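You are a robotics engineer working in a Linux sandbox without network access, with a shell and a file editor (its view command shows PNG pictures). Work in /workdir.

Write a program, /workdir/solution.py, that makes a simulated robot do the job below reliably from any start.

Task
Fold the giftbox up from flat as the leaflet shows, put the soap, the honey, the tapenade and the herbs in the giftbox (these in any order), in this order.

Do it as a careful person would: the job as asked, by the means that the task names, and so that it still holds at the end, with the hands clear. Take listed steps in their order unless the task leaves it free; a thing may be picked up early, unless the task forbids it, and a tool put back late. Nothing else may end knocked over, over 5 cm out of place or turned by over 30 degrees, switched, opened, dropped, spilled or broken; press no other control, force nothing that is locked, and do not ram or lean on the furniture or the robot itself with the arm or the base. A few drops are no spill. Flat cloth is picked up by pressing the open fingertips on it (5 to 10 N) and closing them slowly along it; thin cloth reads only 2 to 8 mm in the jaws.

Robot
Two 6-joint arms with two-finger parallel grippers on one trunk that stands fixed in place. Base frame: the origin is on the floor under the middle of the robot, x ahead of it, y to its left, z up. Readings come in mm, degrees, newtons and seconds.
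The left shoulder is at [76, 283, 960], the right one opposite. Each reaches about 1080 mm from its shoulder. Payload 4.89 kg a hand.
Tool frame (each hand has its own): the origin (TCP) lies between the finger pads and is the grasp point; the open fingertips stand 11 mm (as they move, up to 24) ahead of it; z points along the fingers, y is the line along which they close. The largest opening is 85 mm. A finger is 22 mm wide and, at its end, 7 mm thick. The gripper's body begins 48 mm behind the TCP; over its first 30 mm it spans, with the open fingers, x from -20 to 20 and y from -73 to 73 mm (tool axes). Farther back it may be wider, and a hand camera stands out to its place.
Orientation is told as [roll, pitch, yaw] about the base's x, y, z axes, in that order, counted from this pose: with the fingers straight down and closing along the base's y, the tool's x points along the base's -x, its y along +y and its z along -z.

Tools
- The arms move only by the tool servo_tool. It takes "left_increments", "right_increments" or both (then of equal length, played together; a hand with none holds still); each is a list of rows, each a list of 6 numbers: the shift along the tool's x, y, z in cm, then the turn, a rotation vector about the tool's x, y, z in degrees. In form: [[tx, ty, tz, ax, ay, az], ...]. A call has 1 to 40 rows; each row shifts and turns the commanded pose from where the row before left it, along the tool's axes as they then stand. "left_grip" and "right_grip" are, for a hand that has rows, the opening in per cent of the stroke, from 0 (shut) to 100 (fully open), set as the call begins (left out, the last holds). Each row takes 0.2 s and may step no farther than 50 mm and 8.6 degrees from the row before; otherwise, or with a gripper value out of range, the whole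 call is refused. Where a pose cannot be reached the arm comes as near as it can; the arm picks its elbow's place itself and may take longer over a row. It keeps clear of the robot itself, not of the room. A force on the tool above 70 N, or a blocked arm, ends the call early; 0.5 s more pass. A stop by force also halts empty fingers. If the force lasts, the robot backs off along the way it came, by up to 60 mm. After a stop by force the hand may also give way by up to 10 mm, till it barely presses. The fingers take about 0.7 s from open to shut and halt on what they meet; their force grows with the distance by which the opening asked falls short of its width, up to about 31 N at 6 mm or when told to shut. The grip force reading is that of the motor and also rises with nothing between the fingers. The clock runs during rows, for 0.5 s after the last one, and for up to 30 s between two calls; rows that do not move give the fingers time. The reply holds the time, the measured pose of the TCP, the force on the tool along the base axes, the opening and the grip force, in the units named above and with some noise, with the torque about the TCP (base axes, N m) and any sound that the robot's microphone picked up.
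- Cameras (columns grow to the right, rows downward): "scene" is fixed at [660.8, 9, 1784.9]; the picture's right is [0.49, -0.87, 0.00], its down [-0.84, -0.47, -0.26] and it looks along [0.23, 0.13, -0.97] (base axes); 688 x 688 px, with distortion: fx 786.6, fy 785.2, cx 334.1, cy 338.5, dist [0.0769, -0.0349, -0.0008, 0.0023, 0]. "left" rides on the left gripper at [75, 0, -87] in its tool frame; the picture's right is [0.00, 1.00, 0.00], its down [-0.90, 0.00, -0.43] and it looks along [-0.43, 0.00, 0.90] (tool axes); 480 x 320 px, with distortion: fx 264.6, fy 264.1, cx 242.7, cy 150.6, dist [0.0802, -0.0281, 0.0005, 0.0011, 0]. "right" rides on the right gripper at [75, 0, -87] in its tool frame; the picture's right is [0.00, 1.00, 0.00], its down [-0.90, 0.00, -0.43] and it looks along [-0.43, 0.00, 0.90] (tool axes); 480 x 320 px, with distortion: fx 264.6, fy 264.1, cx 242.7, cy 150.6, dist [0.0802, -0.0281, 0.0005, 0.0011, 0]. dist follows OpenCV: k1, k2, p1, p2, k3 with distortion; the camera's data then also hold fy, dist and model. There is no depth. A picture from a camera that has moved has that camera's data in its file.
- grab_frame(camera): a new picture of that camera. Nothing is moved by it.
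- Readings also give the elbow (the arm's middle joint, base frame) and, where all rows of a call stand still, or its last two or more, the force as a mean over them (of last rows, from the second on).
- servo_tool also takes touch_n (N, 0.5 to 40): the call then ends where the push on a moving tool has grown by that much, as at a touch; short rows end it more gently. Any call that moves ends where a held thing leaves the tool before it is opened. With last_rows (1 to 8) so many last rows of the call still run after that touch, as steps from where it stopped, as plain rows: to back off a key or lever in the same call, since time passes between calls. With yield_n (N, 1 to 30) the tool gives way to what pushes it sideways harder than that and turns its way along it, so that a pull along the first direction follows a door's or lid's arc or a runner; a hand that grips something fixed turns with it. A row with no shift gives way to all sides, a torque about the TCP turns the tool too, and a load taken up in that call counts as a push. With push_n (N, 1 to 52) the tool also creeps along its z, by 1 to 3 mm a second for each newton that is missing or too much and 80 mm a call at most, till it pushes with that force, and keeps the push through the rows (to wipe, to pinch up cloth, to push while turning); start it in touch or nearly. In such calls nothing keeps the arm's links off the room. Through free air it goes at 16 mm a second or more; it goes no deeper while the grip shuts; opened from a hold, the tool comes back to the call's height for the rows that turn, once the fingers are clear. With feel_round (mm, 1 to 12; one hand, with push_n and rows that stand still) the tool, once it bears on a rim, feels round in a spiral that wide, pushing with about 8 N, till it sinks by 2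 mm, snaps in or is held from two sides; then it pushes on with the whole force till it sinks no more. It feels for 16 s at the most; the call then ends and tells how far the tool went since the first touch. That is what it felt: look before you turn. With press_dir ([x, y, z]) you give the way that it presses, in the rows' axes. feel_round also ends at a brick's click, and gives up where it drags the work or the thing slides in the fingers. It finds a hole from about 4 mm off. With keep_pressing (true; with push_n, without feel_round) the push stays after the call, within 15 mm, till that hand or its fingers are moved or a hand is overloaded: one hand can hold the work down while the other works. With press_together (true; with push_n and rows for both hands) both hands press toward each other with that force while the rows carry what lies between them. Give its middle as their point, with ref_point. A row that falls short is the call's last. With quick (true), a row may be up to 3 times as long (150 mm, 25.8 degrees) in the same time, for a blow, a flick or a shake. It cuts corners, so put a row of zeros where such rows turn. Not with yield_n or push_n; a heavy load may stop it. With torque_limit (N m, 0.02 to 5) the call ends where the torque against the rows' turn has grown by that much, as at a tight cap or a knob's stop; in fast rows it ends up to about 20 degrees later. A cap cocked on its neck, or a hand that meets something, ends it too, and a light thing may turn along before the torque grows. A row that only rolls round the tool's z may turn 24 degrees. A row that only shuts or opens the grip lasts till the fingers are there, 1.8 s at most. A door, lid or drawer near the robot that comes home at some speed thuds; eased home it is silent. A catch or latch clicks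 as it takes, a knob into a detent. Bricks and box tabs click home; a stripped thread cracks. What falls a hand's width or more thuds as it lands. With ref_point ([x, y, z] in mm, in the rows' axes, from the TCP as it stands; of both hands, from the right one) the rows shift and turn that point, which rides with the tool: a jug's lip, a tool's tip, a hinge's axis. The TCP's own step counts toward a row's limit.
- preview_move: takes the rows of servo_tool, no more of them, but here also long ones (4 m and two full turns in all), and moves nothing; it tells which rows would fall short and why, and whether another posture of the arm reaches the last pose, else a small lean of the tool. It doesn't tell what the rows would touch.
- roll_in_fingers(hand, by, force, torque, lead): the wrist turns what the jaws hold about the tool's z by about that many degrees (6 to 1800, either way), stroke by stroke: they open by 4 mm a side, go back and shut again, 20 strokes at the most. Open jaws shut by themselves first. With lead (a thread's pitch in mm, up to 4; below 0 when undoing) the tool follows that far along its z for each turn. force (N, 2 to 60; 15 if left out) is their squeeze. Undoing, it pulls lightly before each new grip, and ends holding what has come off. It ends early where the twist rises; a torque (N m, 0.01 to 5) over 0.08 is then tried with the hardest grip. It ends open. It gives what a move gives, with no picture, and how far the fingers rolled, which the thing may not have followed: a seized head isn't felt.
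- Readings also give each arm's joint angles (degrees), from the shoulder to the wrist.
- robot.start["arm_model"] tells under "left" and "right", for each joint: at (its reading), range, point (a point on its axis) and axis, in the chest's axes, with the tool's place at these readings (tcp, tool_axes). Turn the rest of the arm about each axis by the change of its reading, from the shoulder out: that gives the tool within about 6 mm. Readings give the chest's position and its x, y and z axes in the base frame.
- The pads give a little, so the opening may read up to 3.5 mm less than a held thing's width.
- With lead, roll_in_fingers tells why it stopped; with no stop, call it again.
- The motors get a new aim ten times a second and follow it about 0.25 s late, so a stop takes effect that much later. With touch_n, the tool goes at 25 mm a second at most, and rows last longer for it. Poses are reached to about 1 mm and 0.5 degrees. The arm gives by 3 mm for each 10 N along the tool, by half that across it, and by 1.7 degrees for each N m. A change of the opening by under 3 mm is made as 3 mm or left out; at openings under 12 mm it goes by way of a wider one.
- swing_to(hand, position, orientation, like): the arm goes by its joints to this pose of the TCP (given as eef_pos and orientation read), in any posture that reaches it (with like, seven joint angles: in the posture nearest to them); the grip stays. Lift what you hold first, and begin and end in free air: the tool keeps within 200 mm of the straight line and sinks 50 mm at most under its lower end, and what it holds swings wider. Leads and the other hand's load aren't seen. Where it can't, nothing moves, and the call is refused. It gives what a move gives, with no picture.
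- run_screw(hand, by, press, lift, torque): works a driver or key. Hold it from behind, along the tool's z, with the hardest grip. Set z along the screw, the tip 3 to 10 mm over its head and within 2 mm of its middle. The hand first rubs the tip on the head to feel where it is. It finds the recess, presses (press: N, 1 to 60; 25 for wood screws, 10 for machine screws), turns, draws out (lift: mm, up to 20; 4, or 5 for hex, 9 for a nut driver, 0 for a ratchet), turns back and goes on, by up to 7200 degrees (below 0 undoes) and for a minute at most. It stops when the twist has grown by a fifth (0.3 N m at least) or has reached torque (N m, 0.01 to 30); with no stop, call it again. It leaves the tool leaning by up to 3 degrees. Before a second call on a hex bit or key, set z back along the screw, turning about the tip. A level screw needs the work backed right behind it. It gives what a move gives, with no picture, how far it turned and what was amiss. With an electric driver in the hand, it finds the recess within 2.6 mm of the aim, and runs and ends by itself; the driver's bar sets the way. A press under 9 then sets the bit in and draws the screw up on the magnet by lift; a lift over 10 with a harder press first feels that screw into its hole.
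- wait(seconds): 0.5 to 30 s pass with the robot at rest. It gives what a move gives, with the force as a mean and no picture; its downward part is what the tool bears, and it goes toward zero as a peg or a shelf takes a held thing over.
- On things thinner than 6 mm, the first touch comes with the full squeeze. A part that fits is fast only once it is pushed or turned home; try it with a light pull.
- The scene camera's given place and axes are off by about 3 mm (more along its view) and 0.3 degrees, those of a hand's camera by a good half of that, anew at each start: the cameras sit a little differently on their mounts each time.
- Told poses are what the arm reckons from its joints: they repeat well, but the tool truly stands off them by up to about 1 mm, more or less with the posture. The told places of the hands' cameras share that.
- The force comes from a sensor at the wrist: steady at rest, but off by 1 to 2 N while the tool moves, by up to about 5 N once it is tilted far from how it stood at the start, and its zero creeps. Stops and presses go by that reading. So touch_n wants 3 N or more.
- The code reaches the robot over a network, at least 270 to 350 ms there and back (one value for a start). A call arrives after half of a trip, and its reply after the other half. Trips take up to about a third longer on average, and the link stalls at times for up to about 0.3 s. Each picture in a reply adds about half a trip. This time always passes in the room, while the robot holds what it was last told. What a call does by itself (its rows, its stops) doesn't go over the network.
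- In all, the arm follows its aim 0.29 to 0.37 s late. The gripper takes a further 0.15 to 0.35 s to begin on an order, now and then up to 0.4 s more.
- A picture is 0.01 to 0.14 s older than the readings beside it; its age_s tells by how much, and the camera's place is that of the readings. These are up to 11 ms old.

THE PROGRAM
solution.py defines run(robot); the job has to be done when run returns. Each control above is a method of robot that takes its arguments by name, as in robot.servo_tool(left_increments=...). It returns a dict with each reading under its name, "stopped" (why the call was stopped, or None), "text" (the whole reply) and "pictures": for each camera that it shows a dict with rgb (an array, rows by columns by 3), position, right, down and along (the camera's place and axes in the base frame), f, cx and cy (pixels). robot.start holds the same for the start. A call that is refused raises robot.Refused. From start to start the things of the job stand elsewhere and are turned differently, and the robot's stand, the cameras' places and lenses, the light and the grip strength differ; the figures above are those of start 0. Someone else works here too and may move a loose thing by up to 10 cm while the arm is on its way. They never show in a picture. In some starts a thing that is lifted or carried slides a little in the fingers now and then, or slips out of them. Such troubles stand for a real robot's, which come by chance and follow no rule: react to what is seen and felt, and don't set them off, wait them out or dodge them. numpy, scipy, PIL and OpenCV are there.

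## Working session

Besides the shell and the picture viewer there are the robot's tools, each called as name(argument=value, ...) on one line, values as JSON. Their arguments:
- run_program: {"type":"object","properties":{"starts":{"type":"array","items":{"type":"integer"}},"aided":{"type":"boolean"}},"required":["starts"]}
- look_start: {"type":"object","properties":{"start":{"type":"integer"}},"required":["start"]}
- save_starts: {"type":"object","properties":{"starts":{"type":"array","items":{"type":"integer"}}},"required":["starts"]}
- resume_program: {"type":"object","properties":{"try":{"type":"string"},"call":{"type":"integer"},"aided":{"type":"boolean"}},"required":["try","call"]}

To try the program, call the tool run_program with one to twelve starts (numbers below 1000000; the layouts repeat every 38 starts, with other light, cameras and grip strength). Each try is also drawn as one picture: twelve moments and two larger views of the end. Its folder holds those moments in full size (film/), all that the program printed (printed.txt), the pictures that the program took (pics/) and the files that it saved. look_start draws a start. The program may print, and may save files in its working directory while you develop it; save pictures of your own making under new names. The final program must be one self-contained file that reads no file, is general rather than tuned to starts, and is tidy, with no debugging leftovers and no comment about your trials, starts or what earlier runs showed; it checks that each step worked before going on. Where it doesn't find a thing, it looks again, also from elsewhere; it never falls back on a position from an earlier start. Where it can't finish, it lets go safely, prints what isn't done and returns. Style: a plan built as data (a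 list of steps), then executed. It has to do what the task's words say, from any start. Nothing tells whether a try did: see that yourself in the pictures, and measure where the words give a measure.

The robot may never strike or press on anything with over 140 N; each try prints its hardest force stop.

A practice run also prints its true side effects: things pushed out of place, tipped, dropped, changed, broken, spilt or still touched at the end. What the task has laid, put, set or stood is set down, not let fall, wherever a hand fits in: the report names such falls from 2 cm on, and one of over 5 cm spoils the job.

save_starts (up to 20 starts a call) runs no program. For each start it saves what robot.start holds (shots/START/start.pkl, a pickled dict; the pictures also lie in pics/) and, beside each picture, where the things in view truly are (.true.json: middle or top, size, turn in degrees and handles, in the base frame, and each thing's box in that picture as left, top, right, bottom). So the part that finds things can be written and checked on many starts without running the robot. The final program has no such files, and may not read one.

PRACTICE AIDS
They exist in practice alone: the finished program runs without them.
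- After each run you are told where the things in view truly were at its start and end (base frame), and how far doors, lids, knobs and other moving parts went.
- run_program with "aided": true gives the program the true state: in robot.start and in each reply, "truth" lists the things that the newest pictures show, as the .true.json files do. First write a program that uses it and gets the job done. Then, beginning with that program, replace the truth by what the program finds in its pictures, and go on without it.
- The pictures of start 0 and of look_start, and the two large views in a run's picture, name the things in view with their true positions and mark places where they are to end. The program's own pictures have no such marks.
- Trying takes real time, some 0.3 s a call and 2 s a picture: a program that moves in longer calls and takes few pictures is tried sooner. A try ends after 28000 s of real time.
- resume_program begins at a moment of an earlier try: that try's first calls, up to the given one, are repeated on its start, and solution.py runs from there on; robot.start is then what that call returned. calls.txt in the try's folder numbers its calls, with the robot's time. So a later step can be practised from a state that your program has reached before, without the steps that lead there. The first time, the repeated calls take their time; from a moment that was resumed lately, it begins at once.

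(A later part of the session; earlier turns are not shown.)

View /workdir/my/ends_072.png

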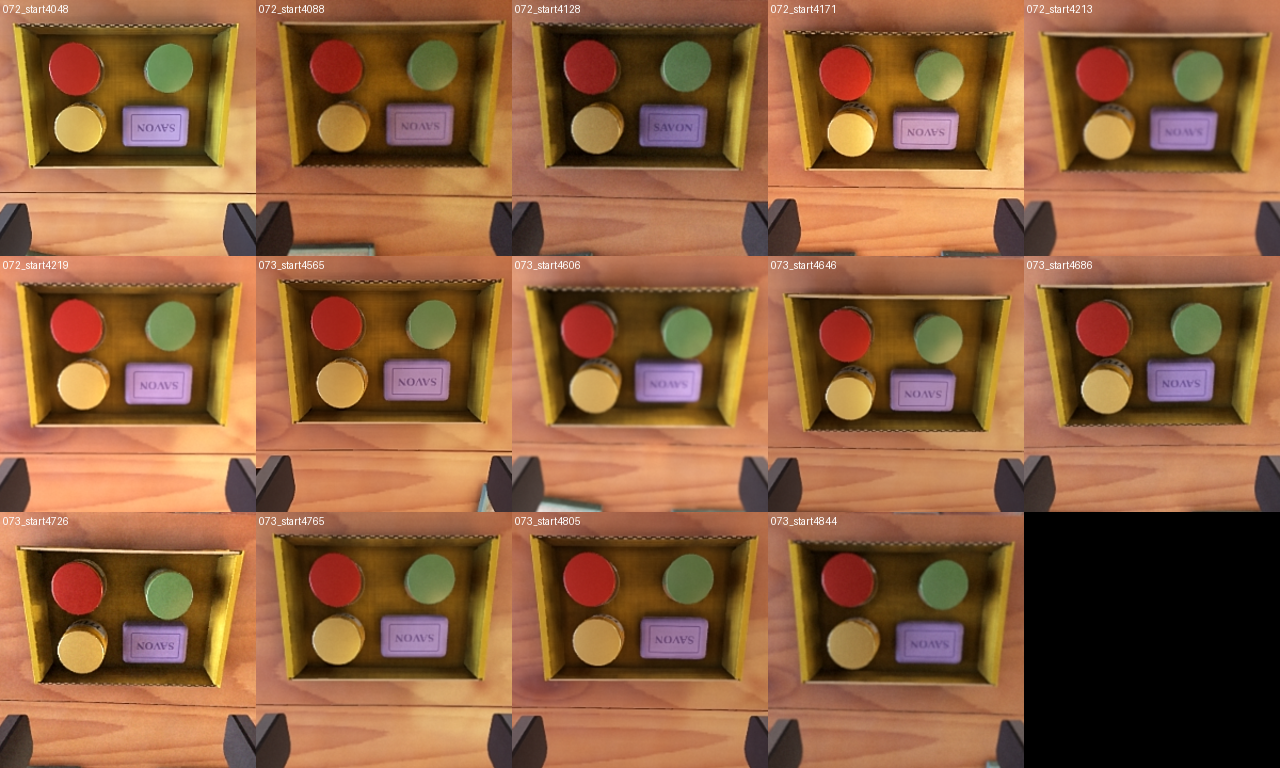

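run_program(starts=[4885,4925,4965,5004,5043,5082,5122,5161])

```text
start 4885: the program ran to its end; ended at 729 s after 334 calls; force stops 0; side effects: none; picture: runs/074_start4885/film.png
truly, at the start (base frame, mm): giftbox middle [756.0, 144.0, 766.0], turned -104.0 degrees; soap middle [937.0, 261.0, 786.0], turned -73.0 degrees; giftbox inside top [759.0, 143.0, 767.0], turned -104.0 degrees; honey middle [934.0, 371.0, 796.0], turned -88.0 degrees; tapenade middle [936.0, -92.0, 796.0], turned -91.0 degrees; herbs middle [938.0, 18.0, 798.0], turned -91.0 degrees; giftbox left front ear middle [705.0, 275.0, 766.0], turned to 0.0 degrees (shut 90.0, open 0.0); giftbox left inner wall middle [795.0, 300.0, 766.0], turned to 0.0 degrees (shut 90.0, open 0.0); giftbox left wall top middle [789.0, 277.0, 766.0], turned to 0.0 degrees (shut 90.0, open 0.0); giftbox left outer wall middle [783.0, 253.0, 766.0], turned to 0.0 degrees (shut 90.0, open 0.0); giftbox right inner wall middle [716.0, -13.0, 766.0], turned to 0.0 degrees (shut 90.0, open 0.0); giftbox front wall middle [675.0, 164.0, 766.0], turned to 0.0 degrees (shut 90.0, open 0.0); giftbox right front ear middle [648.0, 52.0, 766.0], turned to 0.0 degrees (shut 90.0, open 0.0); giftbox right wall top middle [722.0, 10.0, 766.0], turned to 0.0 degrees (shut 90.0, open 0.0); giftbox right outer wall middle [728.0, 34.0, 766.0], turned to 0.0 degrees (shut 90.0, open 0.0); giftbox left back ear middle [863.0, 235.0, 766.0], turned to 0.0 degrees (shut 90.0, open 0.0)
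truly, at the end (base frame, mm): giftbox middle [688.0, 47.0, 766.0], turned 89.0 degrees; soap middle [715.0, 74.0, 780.0], turned -91.0 degrees; giftbox inside top [684.0, 47.0, 767.0], turned 89.0 degrees; honey middle [714.0, 2.0, 790.0], turned -86.0 degrees; tapenade middle [658.0, 2.0, 790.0], turned -92.0 degrees; herbs middle [661.0, 83.0, 792.0], turned -93.0 degrees; giftbox left wall top middle [686.0, -42.0, 810.0], turned to 88.9 degrees (shut 90.0, open 0.0); giftbox right wall top middle [690.0, 136.0, 810.0], turned to 88.5 degrees (shut 90.0, open 0.0); giftbox right back ear middle [655.0, 136.0, 787.0], turned to 89.5 degrees (shut 90.0, open 0.0); giftbox left outer wall middle [686.0, -44.0, 788.0], turned to 89.4 degrees (shut 90.0, open 0.0); giftbox left inner wall middle [686.0, -39.0, 788.0], turned to 90.2 degrees (shut 90.0, open 0.0); giftbox right outer wall middle [690.0, 138.0, 788.0], turned to 89.4 degrees (shut 90.0, open 0.0); giftbox right inner wall middle [690.0, 133.0, 788.0], turned to 90.6 degrees (shut 90.0, open 0.0); giftbox back wall middle [627.0, 48.0, 788.0], turned to 89.9 degrees (shut 90.0, open 0.0); gift tray middle [936.0, 311.0, 771.0], turned -89.0 degrees; giftbox front wall middle [749.0, 46.0, 788.0], turned to 90.1 degrees (shut 90.0, open 0.0)
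truly, parts that move: giftbox left front ear turns from 90 (shut) to 0 (open) degrees: 0 at the start, -12.9 to 158.3 on the way, 89.5 at the end; giftbox left inner wall turns from 90 (shut) to 0 (open) degrees: 0 at the start, 0 to 107 on the way, 90.2 at the end; giftbox left wall top turns from 90 (shut) to 0 (open) degrees: 0 at the start, 0 to 104.3 on the way, 88.9 at the end; giftbox left outer wall turns from 90 (shut) to 0 (open) degrees: 0 at the start, 0 to 90.6 on the way, 89.4 at the end; giftbox right inner wall turns from 90 (shut) to 0 (open) degrees: 0 at the start, 0 to 103.3 on the way, 90.6 at the end; giftbox front wall turns from 90 (shut) to 0 (open) degrees: 0 at the start, 0 to 144 on the way, 90.1 at the end; giftbox right front ear turns from 90 (shut) to 0 (open) degrees: 0 at the start, -12.9 to 155.6 on the way, 89.5 at the end; giftbox right wall top turns from 90 (shut) to 0 (open) degrees: 0 at the start, 0 to 103 on the way, 88.5 at the end
The job is done.

start 4925: the program ran to its end; ended at 690 s after 323 calls; force stops 0; side effects: none; picture: runs/074_start4925/film.png
truly, at the start (base frame, mm): giftbox middle [714.0, 5.0, 766.0], turned -110.0 degrees; soap middle [941.0, 160.0, 786.0], turned -72.0 degrees; giftbox inside top [718.0, 4.0, 767.0], turned -110.0 degrees; honey middle [934.0, 270.0, 796.0], turned -87.0 degrees; tapenade middle [936.0, -192.0, 796.0], turned -91.0 degrees; herbs middle [938.0, -82.0, 798.0], turned -91.0 degrees; giftbox right inner wall middle [660.0, -146.0, 766.0], turned to 0.0 degrees (shut 90.0, open 0.0); giftbox right wall top middle [668.0, -124.0, 766.0], turned to 0.0 degrees (shut 90.0, open 0.0); giftbox right back ear middle [752.0, -130.0, 766.0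], turned to 0.0 degrees (shut 90.0, open 0.0); giftbox right outer wall middle [676.0, -101.0, 766.0], turned to 0.0 degrees (shut 90.0, open 0.0); giftbox left front ear middle [677.0, 141.0, 766.0], turned to 0.0 degrees (shut 90.0, open 0.0); giftbox right front ear middle [599.0, -75.0, 766.0], turned to 0.0 degrees (shut 90.0, open 0.0); giftbox front wall middle [636.0, 34.0, 766.0], turned to 0.0 degrees (shut 90.0, open 0.0); giftbox left outer wall middle [753.0, 112.0, 766.0], turned to 0.0 degrees (shut 90.0, open 0.0); giftbox left wall top middle [761.0, 135.0, 766.0], turned to 0.0 degrees (shut 90.0, open 0.0); giftbox left inner wall middle [769.0, 157.0, 766.0], turned to 0.0 degrees (shut 90.0, open 0.0)
truly, at the end (base frame, mm): giftbox middle [690.0, 48.0, 766.0], turned 89.0 degrees; soap middle [715.0, 76.0, 780.0], turned -90.0 degrees; giftbox inside top [686.0, 48.0, 767.0], turned 89.0 degrees; honey middle [714.0, 3.0, 790.0], turned -87.0 degrees; tapenade middle [661.0, 4.0, 790.0], turned -92.0 degrees; herbs middle [661.0, 83.0, 792.0], turned -92.0 degrees; giftbox left wall top middle [688.0, -41.0, 810.0], turned to 88.6 degrees (shut 90.0, open 0.0); giftbox right wall top middle [691.0, 137.0, 810.0], turned to 88.5 degrees (shut 90.0, open 0.0); giftbox left outer wall middle [688.0, -43.0, 788.0], turned to 89.4 degrees (shut 90.0, open 0.0); giftbox left inner wall middle [688.0, -38.0, 788.0], turned to 90.5 degrees (shut 90.0, open 0.0); giftbox right outer wall middle [691.0, 139.0, 788.0], turned to 89.4 degrees (shut 90.0, open 0.0); giftbox back wall middle [629.0, 49.0, 788.0], turned to 89.7 degrees (shut 90.0, open 0.0); giftbox front wall middle [751.0, 47.0, 788.0], turned to 90.0 degrees (shut 90.0, open 0.0)
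truly, parts that move: giftbox right inner wall turns from 90 (shut) to 0 (open) degrees: 0 at the start, 0 to 106.2 on the way, 90.6 at the end; giftbox right wall top turns from 90 (shut) to 0 (open) degrees: 0 at the start, 0 to 103.6 on the way, 88.5 at the end; giftbox right back ear turns from 90 (shut) to 0 (open) degrees: 0 at the start, -11.1 to 156.7 on the way, 89.5 at the end; giftbox right outer wall turns from 90 (shut) to 0 (open) degrees: 0 at the start, 0 to 90.1 on the way, 89.4 at the end; giftbox left front ear turns from 90 (shut) to 0 (open) degrees: 0 at the start, -13.7 to 158.3 on the way, 89.5 at the end; giftbox right front ear turns from 90 (shut) to 0 (open) degrees: 0 at the start, -13.7 to 155 on the way, 89.5 at the end; giftbox front wall turns from 90 (shut) to 0 (open) degrees: 0 at the start, 0 to 144.4 on the way, 90 at the end; giftbox left outer wall turns from 90 (shut) to 0 (open) degrees: 0 at the start, 0 to 90.6 on the way, 89.4 at the end
The job is done.

start 4965: the program ran to its end; ended at 695 s after 317 calls; force stops 0; side effects: none; picture: runs/074_start4965/film.png
truly, at the start (base frame, mm): giftbox middle [794.0, 63.0, 766.0], turned -74.0 degrees; soap middle [988.0, 169.0, 786.0], turned -63.0 degrees; giftbox inside top [798.0, 64.0, 767.0], turned -74.0 degrees; honey middle [965.0, 277.0, 796.0], turned -78.0 degrees; tapenade middle [979.0, -192.0, 796.0], turned -86.0 degrees; herbs middle [972.0, -82.0, 798.0], turned -86.0 degrees; giftbox left front ear middle [684.0, 152.0, 766.0], turned to 0.0 degrees (shut 90.0, open 0.0); giftbox right front ear middle [746.0, -69.0, 766.0], turned to 0.0 degrees (shut 90.0, open 0.0); giftbox left inner wall middle [750.0, 219.0, 766.0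], turned to 0.0 degrees (shut 90.0, open 0.0); giftbox left wall top middle [757.0, 196.0, 766.0], turned to 0.0 degrees (shut 90.0, open 0.0); giftbox left outer wall middle [763.0, 172.0, 766.0], turned to 0.0 degrees (shut 90.0, open 0.0); giftbox right inner wall middle [837.0, -92.0, 766.0], turned to 0.0 degrees (shut 90.0, open 0.0); giftbox right wall top middle [830.0, -69.0, 766.0], turned to 0.0 degrees (shut 90.0, open 0.0); giftbox right outer wall middle [824.0, -46.0, 766.0], turned to 0.0 degrees (shut 90.0, open 0.0); giftbox front wall middle [714.0, 41.0, 766.0], turned to 0.0 degrees (shut 90.0, open 0.0); giftbox left back ear middle [841.0, 196.0, 766.0], turned to 0.0 degrees (shut 90.0, open 0.0)
truly, at the end (base frame, mm): giftbox middle [742.0, 48.0, 766.0], turned 89.0 degrees; soap middle [767.0, 74.0, 780.0], turned -92.0 degrees; giftbox inside top [738.0, 48.0, 767.0], turned 89.0 degrees; honey middle [765.0, 4.0, 790.0], turned -78.0 degrees; tapenade middle [714.0, 4.0, 790.0], turned -87.0 degrees; herbs middle [715.0, 84.0, 792.0], turned -86.0 degrees; giftbox left wall top middle [741.0, -41.0, 810.0], turned to 88.4 degrees (shut 90.0, open 0.0); giftbox right wall top middle [744.0, 136.0, 810.0], turned to 88.5 degrees (shut 90.0, open 0.0); giftbox left outer wall middle [741.0, -43.0, 788.0], turned to 89.4 degrees (shut 90.0, open 0.0); giftbox left inner wall middle [741.0, -38.0, 788.0], turned to 90.6 degrees (shut 90.0, open 0.0); giftbox right outer wall middle [744.0, 139.0, 788.0], turned to 89.4 degrees (shut 90.0, open 0.0); giftbox back wall middle [681.0, 49.0, 788.0], turned to 90.3 degrees (shut 90.0, open 0.0)
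truly, parts that move: giftbox left front ear turns from 90 (shut) to 0 (open) degrees: 0 at the start, -12.9 to 159.2 on the way, 89.5 at the end; giftbox right front ear turns from 90 (shut) to 0 (open) degrees: 0 at the start, -12.9 to 155.9 on the way, 89.5 at the end; giftbox left inner wall turns from 90 (shut) to 0 (open) degrees: 0 at the start, 0 to 94.1 on the way, 90.6 at the end; giftbox left wall top turns from 90 (shut) to 0 (open) degrees: 0 at the start, 0 to 103.8 on the way, 88.4 at the end; giftbox left outer wall turns from 90 (shut) to 0 (open) degrees: 0 at the start, 0 to 90.6 on the way, 89.4 at the end; giftbox right inner wall turns from 90 (shut) to 0 (open) degrees: 0 at the start, 0 to 104.9 on the way, 90.5 at the end; giftbox right wall top turns from 90 (shut) to 0 (open) degrees: 0 at the start, 0 to 103.4 on the way, 88.5 at the end; giftbox right outer wall turns from 90 (shut) to 0 (open) degrees: 0 at the start, 0 to 90.2 on the way, 89.4 at the end
The job is done.

start 5004: the program ran to its end; ended at 922 s after 410 calls; force stops 0; side effects: none; picture: runs/074_start5004/film.png
truly, at the start (base frame, mm): giftbox middle [773.0, 34.0, 766.0], turned 59.0 degrees; soap middle [993.0, 158.0, 786.0], turned -76.0 degrees; giftbox inside top [770.0, 36.0, 767.0], turned 59.0 degrees; honey middle [995.0, 268.0, 796.0], turned -91.0 degrees; tapenade middle [986.0, -192.0, 796.0], turned -91.0 degrees; herbs middle [988.0, -82.0, 798.0], turned -91.0 degrees; giftbox left inner wall middle [690.0, -104.0, 766.0], turned to 0.0 degrees (shut 90.0, open 0.0); giftbox left back ear middle [644.0, -22.0, 766.0], turned to 0.0 degrees (shut 90.0, open 0.0); giftbox left wall top middle [702.0, -84.0, 766.0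], turned to 0.0 degrees (shut 90.0, open 0.0); giftbox left outer wall middle [715.0, -63.0, 766.0], turned to 0.0 degrees (shut 90.0, open 0.0); giftbox left front ear middle [783.0, -107.0, 766.0], turned to 0.0 degrees (shut 90.0, open 0.0); giftbox right back ear middle [763.0, 174.0, 766.0], turned to 0.0 degrees (shut 90.0, open 0.0); giftbox back wall middle [702.0, 77.0, 766.0], turned to -0.0 degrees (shut 90.0, open 0.0); giftbox right wall top middle [844.0, 151.0, 766.0], turned to 0.0 degrees (shut 90.0, open 0.0); giftbox right outer wall middle [832.0, 130.0, 766.0], turned to 0.0 degrees (shut 90.0, open 0.0); giftbox right inner wall middle [857.0, 171.0, 766.0], turned to 0.0 degrees (shut 90.0, open 0.0)
truly, at the end (base frame, mm): giftbox middle [738.0, 48.0, 766.0], turned -90.0 degrees; soap middle [763.0, 78.0, 780.0], turned -91.0 degrees; giftbox inside top [742.0, 48.0, 767.0], turned -90.0 degrees; honey middle [762.0, 6.0, 790.0], turned -91.0 degrees; tapenade middle [710.0, 2.0, 790.0], turned -91.0 degrees; herbs middle [707.0, 85.0, 786.0], turned 1.0 degrees; giftbox right front ear middle [703.0, -40.0, 787.0], turned to 89.5 degrees (shut 90.0, open 0.0); giftbox right wall top middle [738.0, -41.0, 810.0], turned to 88.5 degrees (shut 90.0, open 0.0); giftbox left front ear middle [703.0, 137.0, 787.0], turned to 89.5 degrees (shut 90.0, open 0.0); giftbox left wall top middle [738.0, 137.0, 810.0], turned to 88.5 degrees (shut 90.0, open 0.0); giftbox right outer wall middle [738.0, -43.0, 788.0], turned to 89.4 degrees (shut 90.0, open 0.0); giftbox left outer wall middle [738.0, 139.0, 788.0], turned to 89.4 degrees (shut 90.0, open 0.0); giftbox right inner wall middle [738.0, -38.0, 788.0], turned to 90.6 degrees (shut 90.0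, open 0.0); giftbox left inner wall middle [738.0, 134.0, 788.0], turned to 90.6 degrees (shut 90.0, open 0.0); giftbox front wall middle [677.0, 48.0, 788.0], turned to 89.0 degrees (shut 90.0, open 0.0)
truly, parts that move: giftbox left inner wall turns from 90 (shut) to 0 (open) degrees: 0 at the start, 0 to 103 on the way, 90.6 at the end; giftbox left back ear turns from 90 (shut) to 0 (open) degrees: 0 at the start, -11.2 to 155.5 on the way, 89.5 at the end; giftbox left wall top turns from 90 (shut) to 0 (open) degrees: 0 at the start, 0 to 103.5 on the way, 88.5 at the end; giftbox left outer wall turns from 90 (shut) to 0 (open) degrees: 0 at the start, 0 to 90.1 on the way, 89.4 at the end; giftbox left front ear turns from 90 (shut) to 0 (open) degrees: 0 at the start, -11.1 to 159 on the way, 89.5 at the end; giftbox right back ear turns from 90 (shut) to 0 (open) degrees: 0 at the start, -11.2 to 157.3 on the way, 89.5 at the end; giftbox back wall turns from 90 (shut) to 0 (open) degrees: -0 at the start, -0 to 143.2 on the way, 90.1 at the end; giftbox right wall top turns from 90 (shut) to 0 (open) degrees: 0 at the start, 0 to 103.1 on the way, 88.5 at the end
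Trouble when trying to put the herbs in the giftbox: the herbs did not go down into the giftbox.
Trouble when trying to put the herbs in the giftbox: the herbs slipped out.
The job is done.

start 5043: the program ran to its end; ended at 722 s after 331 calls; force stops 0; side effects: none; picture: runs/074_start5043/film.png
truly, at the start (base frame, mm): giftbox middle [761.0, 79.0, 766.0], turned 95.0 degrees; soap middle [931.0, 169.0, 786.0], turned -68.0 degrees; giftbox inside top [757.0, 79.0, 767.0], turned 95.0 degrees; honey middle [917.0, 278.0, 796.0], turned -83.0 degrees; tapenade middle [936.0, -192.0, 796.0], turned -91.0 degrees; herbs middle [938.0, -82.0, 798.0], turned -91.0 degrees; giftbox left back ear middle [690.0, -42.0, 766.0], turned to 0.0 degrees (shut 90.0, open 0.0); giftbox right back ear middle [669.0, 186.0, 766.0], turned to 0.0 degrees (shut 90.0, open 0.0); giftbox left inner wall middle [776.0, -81.0, 766.0], turned to 0.0 degrees (shut 90.0, open 0.0); giftbox left wall top middle [773.0, -57.0, 766.0], turned to 0.0 degrees (shut 90.0, open 0.0); giftbox left outer wall middle [771.0, -33.0, 766.0], turned to 0.0 degrees (shut 90.0, open 0.0); giftbox right inner wall middle [746.0, 240.0, 766.0], turned to 0.0 degrees (shut 90.0, open 0.0); giftbox right wall top middle [749.0, 216.0, 766.0], turned to 0.0 degrees (shut 90.0, open 0.0); giftbox right outer wall middle [751.0, 192.0, 766.0], turned to 0.0 degrees (shut 90.0, open 0.0); giftbox back wall middle [678.0, 72.0, 766.0], turned to -0.0 degrees (shut 90.0, open 0.0); giftbox left front ear middle [853.0, -28.0, 766.0], turned to 0.0 degrees (shut 90.0, open 0.0)
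truly, at the end (base frame, mm): giftbox middle [685.0, 51.0, 766.0], turned -91.0 degrees; soap middle [711.0, 78.0, 780.0], turned -91.0 degrees; giftbox inside top [689.0, 51.0, 767.0], turned -91.0 degrees; honey middle [709.0, 8.0, 790.0], turned -83.0 degrees; tapenade middle [656.0, 6.0, 790.0], turned -92.0 degrees; herbs middle [658.0, 86.0, 792.0], turned -92.0 degrees; giftbox left wall top middle [687.0, 139.0, 810.0], turned to 88.5 degrees (shut 90.0, open 0.0); giftbox right wall top middle [684.0, -38.0, 810.0], turned to 88.5 degrees (shut 90.0, open 0.0); giftbox left outer wall middle [687.0, 142.0, 788.0], turned to 89.4 degrees (shut 90.0, open 0.0); giftbox right outer wall middle [684.0, -40.0, 788.0], turned to 89.4 degrees (shut 90.0, open 0.0); giftbox left inner wall middle [687.0, 137.0, 788.0], turned to 90.6 degrees (shut 90.0, open 0.0); giftbox right inner wall middle [684.0, -35.0, 788.0], turned to 90.6 degrees (shut 90.0, open 0.0); giftbox front wall middle [625.0, 52.0, 788.0], turned to 90.4 degrees (shut 90.0, open 0.0); giftbox back wall middle [746.0, 50.0, 788.0], turned to 90.2 degrees (shut 90.0, open 0.0)
truly, parts that move: giftbox left back ear turns from 90 (shut) to 0 (open) degrees: 0 at the start, -11.2 to 154.8 on the way, 89.5 at the end; giftbox right back ear turns from 90 (shut) to 0 (open) degrees: 0 at the start, -11.2 to 156.9 on the way, 89.5 at the end; giftbox left inner wall turns from 90 (shut) to 0 (open) degrees: 0 at the start, 0 to 102.5 on the way, 90.6 at the end; giftbox left wall top turns from 90 (shut) to 0 (open) degrees: 0 at the start, 0 to 103.2 on the way, 88.5 at the end; giftbox left outer wall turns from 90 (shut) to 0 (open) degrees: 0 at the start, 0 to 90 on the way, 89.4 at the end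; giftbox right inner wall turns from 90 (shut) to 0 (open) degrees: 0 at the start, 0 to 104.8 on the way, 90.6 at the end; giftbox right wall top turns from 90 (shut) to 0 (open) degrees: 0 at the start, 0 to 104.1 on the way, 88.5 at the end; giftbox right outer wall turns from 90 (shut) to 0 (open) degrees: 0 at the start, 0 to 90.6 on the way, 89.4 at the end
The job is done.

start 5082: the program ran to its end; ended at 730 s after 331 calls; force stops 0; side effects: none; picture: runs/074_start5082/film.png
truly, at the start (base frame, mm): giftbox middle [813.0, 90.0, 766.0], turned -107.0 degrees; soap middle [990.0, 146.0, 786.0], turned -76.0 degrees; giftbox inside top [817.0, 89.0, 767.0], turned -107.0 degrees; honey middle [992.0, 256.0, 796.0], turned -91.0 degrees; tapenade middle [986.0, -192.0, 796.0], turned -91.0 degrees; herbs middle [988.0, -82.0, 798.0], turned -91.0 degrees; giftbox left front ear middle [770.0, 225.0, 766.0], turned to 0.0 degrees (shut 90.0, open 0.0); giftbox right front ear middle [701.0, 5.0, 766.0], turned to 0.0 degrees (shut 90.0, open 0.0); giftbox front wall middle [734.0, 115.0, 766.0], turned to 0.0 degrees (shut 90.0, open 0.0); giftbox right inner wall middle [765.0, -63.0, 766.0], turned to 0.0 degrees (shut 90.0, open 0.0); giftbox right wall top middle [772.0, -40.0, 766.0], turned to 0.0 degrees (shut 90.0, open 0.0); giftbox right outer wall middle [779.0, -17.0, 766.0], turned to 0.0 degrees (shut 90.0, open 0.0); giftbox left outer wall middle [847.0, 198.0, 766.0], turned to 0.0 degrees (shut 90.0, open 0.0); giftbox left wall top middle [854.0, 221.0, 766.0], turned to 0.0 degrees (shut 90.0, open 0.0); giftbox left inner wall middle [861.0, 244.0, 766.0], turned to 0.0 degrees (shut 90.0, open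 0.0); giftbox right back ear middle [856.0, -44.0, 766.0], turned to 0.0 degrees (shut 90.0, open 0.0)
truly, at the end (base frame, mm): giftbox middle [738.0, 50.0, 766.0], turned 90.0 degrees; soap middle [766.0, 78.0, 780.0], turned -91.0 degrees; giftbox inside top [734.0, 50.0, 767.0], turned 90.0 degrees; honey middle [762.0, 6.0, 790.0], turned -91.0 degrees; tapenade middle [707.0, 7.0, 790.0], turned -91.0 degrees; herbs middle [710.0, 87.0, 792.0], turned -92.0 degrees; giftbox left wall top middle [737.0, -39.0, 810.0], turned to 88.6 degrees (shut 90.0, open 0.0); giftbox right wall top middle [739.0, 139.0, 810.0], turned to 88.5 degrees (shut 90.0, open 0.0); giftbox left outer wall middle [737.0, -41.0, 788.0], turned to 89.4 degrees (shut 90.0, open 0.0); giftbox right outer wall middle [739.0, 141.0, 788.0], turned to 89.4 degrees (shut 90.0, open 0.0); giftbox left inner wall middle [737.0, -36.0, 788.0], turned to 90.4 degrees (shut 90.0, open 0.0); giftbox right inner wall middle [739.0, 136.0, 788.0], turned to 90.6 degrees (shut 90.0, open 0.0); giftbox back wall middle [677.0, 51.0, 788.0], turned to 90.4 degrees (shut 90.0, open 0.0)
truly, parts that move: giftbox left front ear turns from 90 (shut) to 0 (open) degrees: 0 at the start, -15.1 to 160.2 on the way, 89.5 at the end; giftbox right front ear turns from 90 (shut) to 0 (open) degrees: 0 at the start, -15.1 to 159.9 on the way, 89.5 at the end; giftbox front wall turns from 90 (shut) to 0 (open) degrees: 0 at the start, 0 to 145.1 on the way, 90.1 at the end; giftbox right inner wall turns from 90 (shut) to 0 (open) degrees: 0 at the start, 0 to 106.4 on the way, 90.6 at the end; giftbox right wall top turns from 90 (shut) to 0 (open) degrees: 0 at the start, 0 to 103.7 on the way, 88.5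 at the end; giftbox right outer wall turns from 90 (shut) to 0 (open) degrees: 0 at the start, 0 to 90.4 on the way, 89.4 at the end; giftbox left outer wall turns from 90 (shut) to 0 (open) degrees: 0 at the start, 0 to 90.6 on the way, 89.4 at the end; giftbox left wall top turns from 90 (shut) to 0 (open) degrees: 0 at the start, 0 to 104.2 on the way, 88.6 at the end
The job is done.

start 5122: the program ran to its end; ended at 739 s after 332 calls; force stops 0; side effects: none; picture: runs/074_start5122/film.png
truly, at the start (base frame, mm): giftbox middle [774.0, -14.0, 766.0], turned -101.0 degrees; soap middle [943.0, 158.0, 786.0], turned -76.0 degrees; giftbox inside top [778.0, -15.0, 767.0], turned -101.0 degrees; honey middle [945.0, 268.0, 796.0], turned -91.0 degrees; tapenade middle [936.0, -192.0, 796.0], turned -91.0 degrees; herbs middle [938.0, -82.0, 798.0], turned -91.0 degrees; giftbox right inner wall middle [743.0, -173.0, 766.0], turned to 0.0 degrees (shut 90.0, open 0.0); giftbox right wall top middle [748.0, -149.0, 766.0], turned to 0.0 degrees (shut 90.0, open 0.0); giftbox right outer wall middle [753.0, -125.0, 766.0], turned to 0.0 degrees (shut 90.0, open 0.0); giftbox right front ear middle [672.0, -112.0, 766.0], turned to 0.0 degrees (shut 90.0, open 0.0); giftbox right back ear middle [832.0, -143.0, 766.0], turned to 0.0 degrees (shut 90.0, open 0.0); gift tray middle [937.0, -132.0, 771.0], turned -91.0 degrees; giftbox front wall middle [693.0, 1.0, 766.0], turned to 0.0 degrees (shut 90.0, open 0.0); giftbox back wall middle [856.0, -30.0, 766.0], turned to 0.0 degrees (shut 90.0, open 0.0); giftbox left front ear middle [716.0, 114.0, 766.0], turned to 0.0 degrees (shut 90.0, open 0.0); giftbox left inner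 wall middle [805.0, 144.0, 766.0], turned to 0.0 degrees (shut 90.0, open 0.0)
truly, at the end (base frame, mm): giftbox middle [689.0, 49.0, 766.0], turned 89.0 degrees; soap middle [715.0, 76.0, 780.0], turned -92.0 degrees; giftbox inside top [685.0, 50.0, 767.0], turned 89.0 degrees; honey middle [714.0, 5.0, 790.0], turned -92.0 degrees; tapenade middle [661.0, 4.0, 790.0], turned -92.0 degrees; herbs middle [663.0, 86.0, 792.0], turned -92.0 degrees; giftbox left wall top middle [687.0, -39.0, 810.0], turned to 89.0 degrees (shut 90.0, open 0.0); giftbox right wall top middle [690.0, 138.0, 810.0], turned to 88.5 degrees (shut 90.0, open 0.0); giftbox left outer wall middle [687.0, -42.0, 788.0], turned to 89.4 degrees (shut 90.0, open 0.0); giftbox right outer wall middle [690.0, 141.0, 788.0], turned to 89.4 degrees (shut 90.0, open 0.0); giftbox left inner wall middle [687.0, -36.0, 788.0], turned to 90.3 degrees (shut 90.0, open 0.0); giftbox right inner wall middle [690.0, 135.0, 788.0], turned to 90.5 degrees (shut 90.0, open 0.0); giftbox back wall middle [628.0, 51.0, 788.0], turned to 90.3 degrees (shut 90.0, open 0.0); giftbox front wall middle [750.0, 48.0, 788.0], turned to 89.9 degrees (shut 90.0, open 0.0)
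truly, parts that move: giftbox right inner wall turns from 90 (shut) to 0 (open) degrees: 0 at the start, 0 to 104.9 on the way, 90.5 at the end; giftbox right wall top turns from 90 (shut) to 0 (open) degrees: 0 at the start, 0 to 103.6 on the way, 88.5 at the end; giftbox right outer wall turns from 90 (shut) to 0 (open) degrees: 0 at the start, 0 to 90.1 on the way, 89.4 at the end; giftbox right front ear turns from 90 (shut) to 0 (open) degrees: 0 at the start, -10.5 to 154.3 on the way, 89.5 at the end; giftbox right back ear turns from 90 (shut) to 0 (open) degrees: 0 at the start, -11.9 to 158.8 on the way, 89.5 at the end; giftbox front wall turns from 90 (shut) to 0 (open) degrees: 0 at the start, 0 to 142.9 on the way, 89.9 at the end; giftbox back wall turns from 90 (shut) to 0 (open) degrees: 0 at the start, 0 to 143.5 on the way, 90.3 at the end; giftbox left front ear turns from 90 (shut) to 0 (open) degrees: 0 at the start, -10.5 to 157.1 on the way, 89.5 at the end
The job is done.

start 5161: the program ran to its end; ended at 755 s after 338 calls; force stops 0; side effects: none; picture: runs/074_start5161/film.png
truly, at the start (base frame, mm): giftbox middle [813.0, -42.0, 766.0], turned 85.0 degrees; soap middle [996.0, 160.0, 786.0], turned -69.0 degrees; giftbox inside top [809.0, -42.0, 767.0], turned 85.0 degrees; honey middle [983.0, 269.0, 796.0], turned -84.0 degrees; tapenade middle [986.0, -192.0, 796.0], turned -91.0 degrees; herbs middle [988.0, -82.0, 798.0], turned -91.0 degrees; giftbox left back ear middle [721.0, -149.0, 766.0], turned to 0.0 degrees (shut 90.0, open 0.0); giftbox right back ear middle [743.0, 80.0, 766.0], turned to 0.0 degrees (shut 90.0, open 0.0); giftbox back wall middle [730.0, -34.0, 766.0], turned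 to -0.0 degrees (shut 90.0, open 0.0); giftbox right inner wall middle [828.0, 118.0, 766.0], turned to 0.0 degrees (shut 90.0, open 0.0); giftbox left inner wall middle [797.0, -203.0, 766.0], turned to 0.0 degrees (shut 90.0, open 0.0); giftbox left wall top middle [800.0, -179.0, 766.0], turned to 0.0 degrees (shut 90.0, open 0.0); giftbox right wall top middle [826.0, 94.0, 766.0], turned to 0.0 degrees (shut 90.0, open 0.0); giftbox left outer wall middle [802.0, -155.0, 766.0], turned to 0.0 degrees (shut 90.0, open 0.0); giftbox right outer wall middle [824.0, 70.0, 766.0], turned to 0.0 degrees (shut 90.0, open 0.0)
truly, at the end (base frame, mm): giftbox middle [739.0, 49.0, 766.0], turned -90.0 degrees; soap middle [765.0, 78.0, 780.0], turned -90.0 degrees; giftbox inside top [743.0, 49.0, 767.0], turned -90.0 degrees; honey middle [764.0, 6.0, 790.0], turned -83.0 degrees; tapenade middle [710.0, 3.0, 790.0], turned -91.0 degrees; herbs middle [711.0, 84.0, 792.0], turned -91.0 degrees; giftbox right wall top middle [740.0, -40.0, 810.0], turned to 88.5 degrees (shut 90.0, open 0.0); giftbox left wall top middle [739.0, 138.0, 810.0], turned to 88.6 degrees (shut 90.0, open 0.0); giftbox right outer wall middle [740.0, -42.0, 788.0], turned to 89.4 degrees (shut 90.0, open 0.0); giftbox left outer wall middle [739.0, 140.0, 788.0], turned to 89.4 degrees (shut 90.0, open 0.0); giftbox right inner wall middle [740.0, -37.0, 788.0], turned to 90.6 degrees (shut 90.0, open 0.0); giftbox left inner wall middle [739.0, 135.0, 788.0], turned to 90.5 degrees (shut 90.0, open 0.0); giftbox front wall middle [678.0, 49.0, 788.0], turned to 90.3 degrees (shut 90.0, open 0.0)
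truly, parts that move: giftbox left back ear turns from 90 (shut) to 0 (open) degrees: 0 at the start, -12 to 156.8 on the way, 89.5 at the end; giftbox right back ear turns from 90 (shut) to 0 (open) degrees: 0 at the start, -12 to 155.8 on the way, 89.5 at the end; giftbox back wall turns from 90 (shut) to 0 (open) degrees: -0 at the start, -0 to 143.6 on the way, 89.4 at the end; giftbox right inner wall turns from 90 (shut) to 0 (open) degrees: 0 at the start, 0 to 101.7 on the way, 90.6 at the end; giftbox left inner wall turns from 90 (shut) to 0 (open) degrees: 0 at the start, 0 to 105.3 on the way, 90.5 at the end; giftbox left wall top turns from 90 (shut) to 0 (open) degrees: 0 at the start, 0 to 103.2 on the way, 88.6 at the end; giftbox right wall top turns from 90 (shut) to 0 (open) degrees: 0 at the start, 0 to 103.8 on the way, 88.5 at the end; giftbox left outer wall turns from 90 (shut) to 0 (open) degrees: 0 at the start, 0 to 90 on the way, 89.4 at the end
The job is done.
```

```bash
cd /workdir; cmp solution.py runs/074_start5004/solution.py && echo same; sed -n '305,412p' runs/074_start5004/calls.txt | cut -c1-230; ls runs/074_start5004/pics | grep png | tail -40 | tr '\n' ' '
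```

```text
same
305 711.3 s servo_tool
306 711.7 s grab_frame
307 713.8 s servo_tool
308 714.2 s grab_frame
309 717.3 s servo_tool
310 717.7 s grab_frame
311 720.6 s servo_tool
312 723.8 s servo_tool
313 726.7 s servo_tool
314 728.4 s servo_tool
315 731.7 s servo_tool
316 733.9 s servo_tool
317 734.3 s grab_frame
318 738.3 s servo_tool
319 739.8 s servo_tool
320 741.2 s servo_tool
321 742.7 s servo_tool
322 743.1 s grab_frame
323 747.2 s servo_tool
324 748.6 s servo_tool
325 750.1 s servo_tool
326 751.6 s servo_tool
327 751.9 s grab_frame
328 755.9 s servo_tool
329 757.4 s servo_tool
330 759.0 s servo_tool
331 760.5 s servo_tool
332 760.9 s grab_frame
333 762.6 s servo_tool
334 763.9 s servo_tool
335 765.8 s servo_tool
336 767.3 s servo_tool
337 767.7 s grab_frame
338 770.5 s servo_tool
339 771.7 s servo_tool
340 773.2 s servo_tool
341 774.7 s servo_tool
342 775.1 s grab_frame
343 777.8 s servo_tool
344 779.1 s servo_tool
345 780.6 s servo_tool
346 782.1 s servo_tool
347 782.6 s grab_frame
348 784.2 s servo_tool
349 785.5 s servo_tool
350 788.2 s servo_tool
351 791.6 s servo_tool
352 794.1 s servo_tool
353 796.2 s servo_tool
354 799.6 s servo_tool
355 801.6 s servo_tool
356 805.0 s servo_tool
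357 805.4 s grab_frame
358 807.7 s servo_tool
359 808.1 s grab_frame
360 810.2 s servo_tool
361 810.6 s grab_frame
362 814.3 s servo_tool
363 817.6 s servo_tool
364 818.0 s grab_frame
365 820.0 s servo_tool
366 820.4 s grab_frame
367 826.3 s servo_tool
368 826.6 s grab_frame
369 831.4 s servo_tool
370 834.4 s servo_tool
371 834.7 s grab_frame
372 837.7 s servo_tool
373 841.1 s servo_tool
374 844.0 s servo_tool
375 845.7 s servo_tool
376 848.6 s servo_tool
377 852.0 s servo_tool
378 855.4 s servo_tool
379 855.8 s grab_frame
380 858.1 s servo_tool
381 858.5 s grab_frame
382 860.5 s servo_tool
383 861.0 s grab_frame
384 864.6 s servo_tool
385 865.0 s grab_frame
386 867.2 s servo_tool
387 867.6 s grab_frame
388 873.3 s servo_tool
389 873.7 s grab_frame
390 878.3 s servo_tool
391 881.5 s servo_tool
392 881.9 s grab_frame
393 884.9 s servo_tool
394 888.4 s servo_tool
395 891.0 s servo_tool
396 892.7 s servo_tool
397 896.0 s servo_tool
398 898.1 s servo_tool
399 898.5 s grab_frame
400 903.5 s servo_tool
401 906.3 s servo_tool
402 908.4 s servo_tool
403 910.5 s servo_tool
404 912.8 s servo_tool
405 913.1 s grab_frame
406 915.4 s servo_tool
407 915.8 s grab_frame
408 918.0 s servo_tool
409 918.4 s grab_frame
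410 921.9 s servo_tool
318_left.png 320_left.png 322_left.png 325_right.png 327_right.png 329_right.png 331_right.png 339_left.png 345_right.png 347_right.png 349_right.png 351_right.png 353_right.png 356_right.png 358_right.png 365_left.png 370_left.png 376_left.png 381_left.png 386_left.png 391_left.png 396_left.png 407_left.png 409_left.png 411_left.png 414_right.png 416_right.png 418_right.png 422_right.png 430_left.png 432_left.png 434_left.png 436_left.png 438_left.png 440_left.png 444_left.png 451_right.png 457_left.png 459_left.png 461_left.png 
```

View /workdir/runs/074_start5004/film.png

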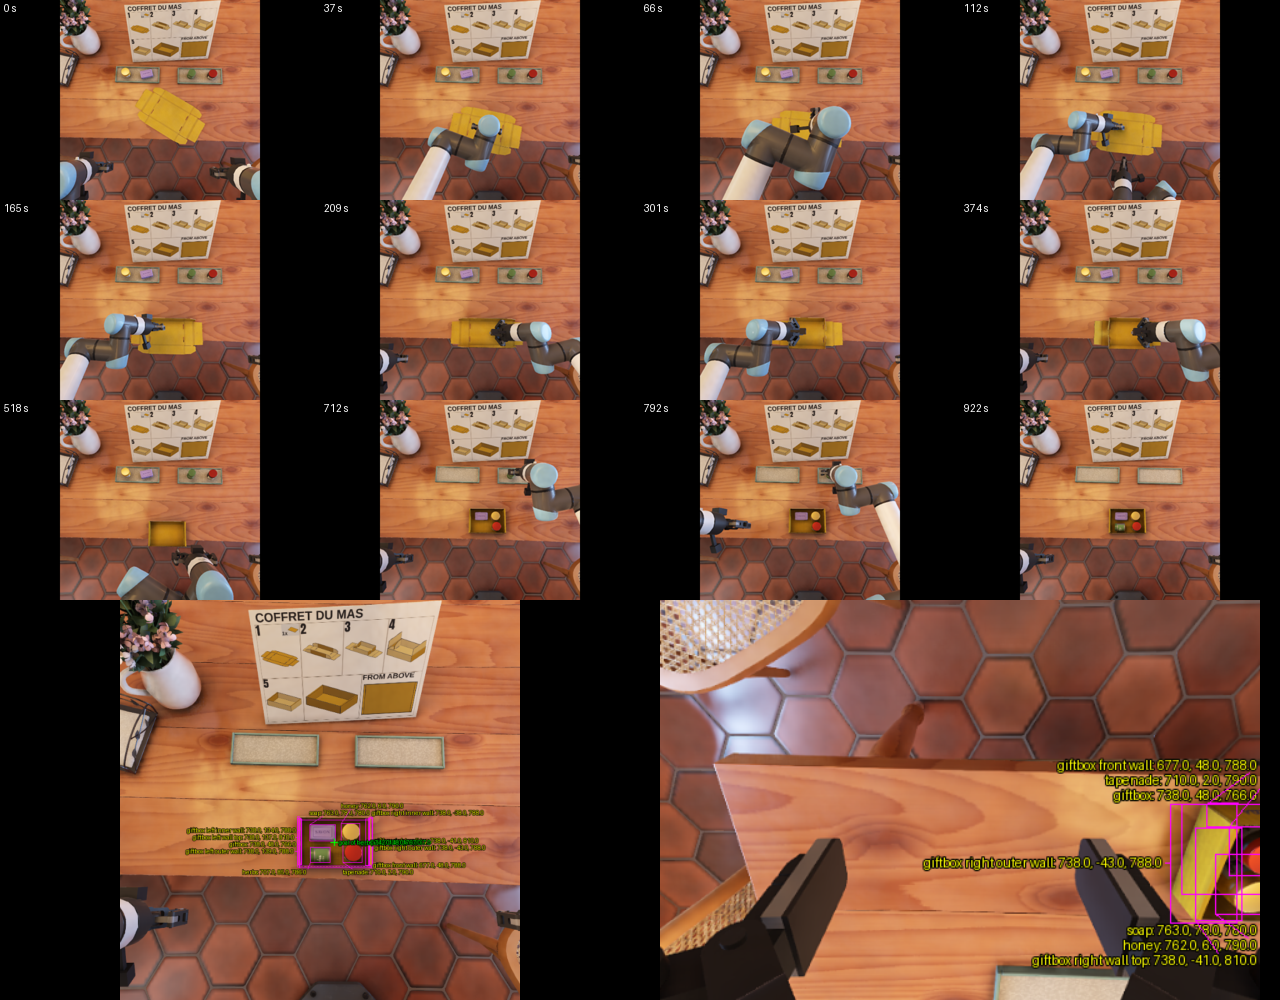

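```bash
cd /workdir/my; cat m1.py; python3 m1.py 074_start5004 r5004.png 358 365 370 376 381 396 414 422 430 438 451 461
```

```text
import sys,cv2,numpy as np
run=sys.argv[1];out=sys.argv[2];names=sys.argv[3:]
import glob
ims=[]
for n in names:
    f=glob.glob(f'/workdir/runs/{run}/pics/{int(n):03d}_*.png')[0]
    im=cv2.imread(f);im=cv2.resize(im,(480,320))
    cv2.putText(im,f.split('/')[-1],(5,20),0,0.6,(255,255,255),2);ims.append(im)
while len(ims)%3: ims.append(ims[0]*0)
cv2.imwrite('/workdir/my/'+out,np.vstack([np.hstack(ims[i:i+3]) for i in range(0,len(ims),3)]))
```

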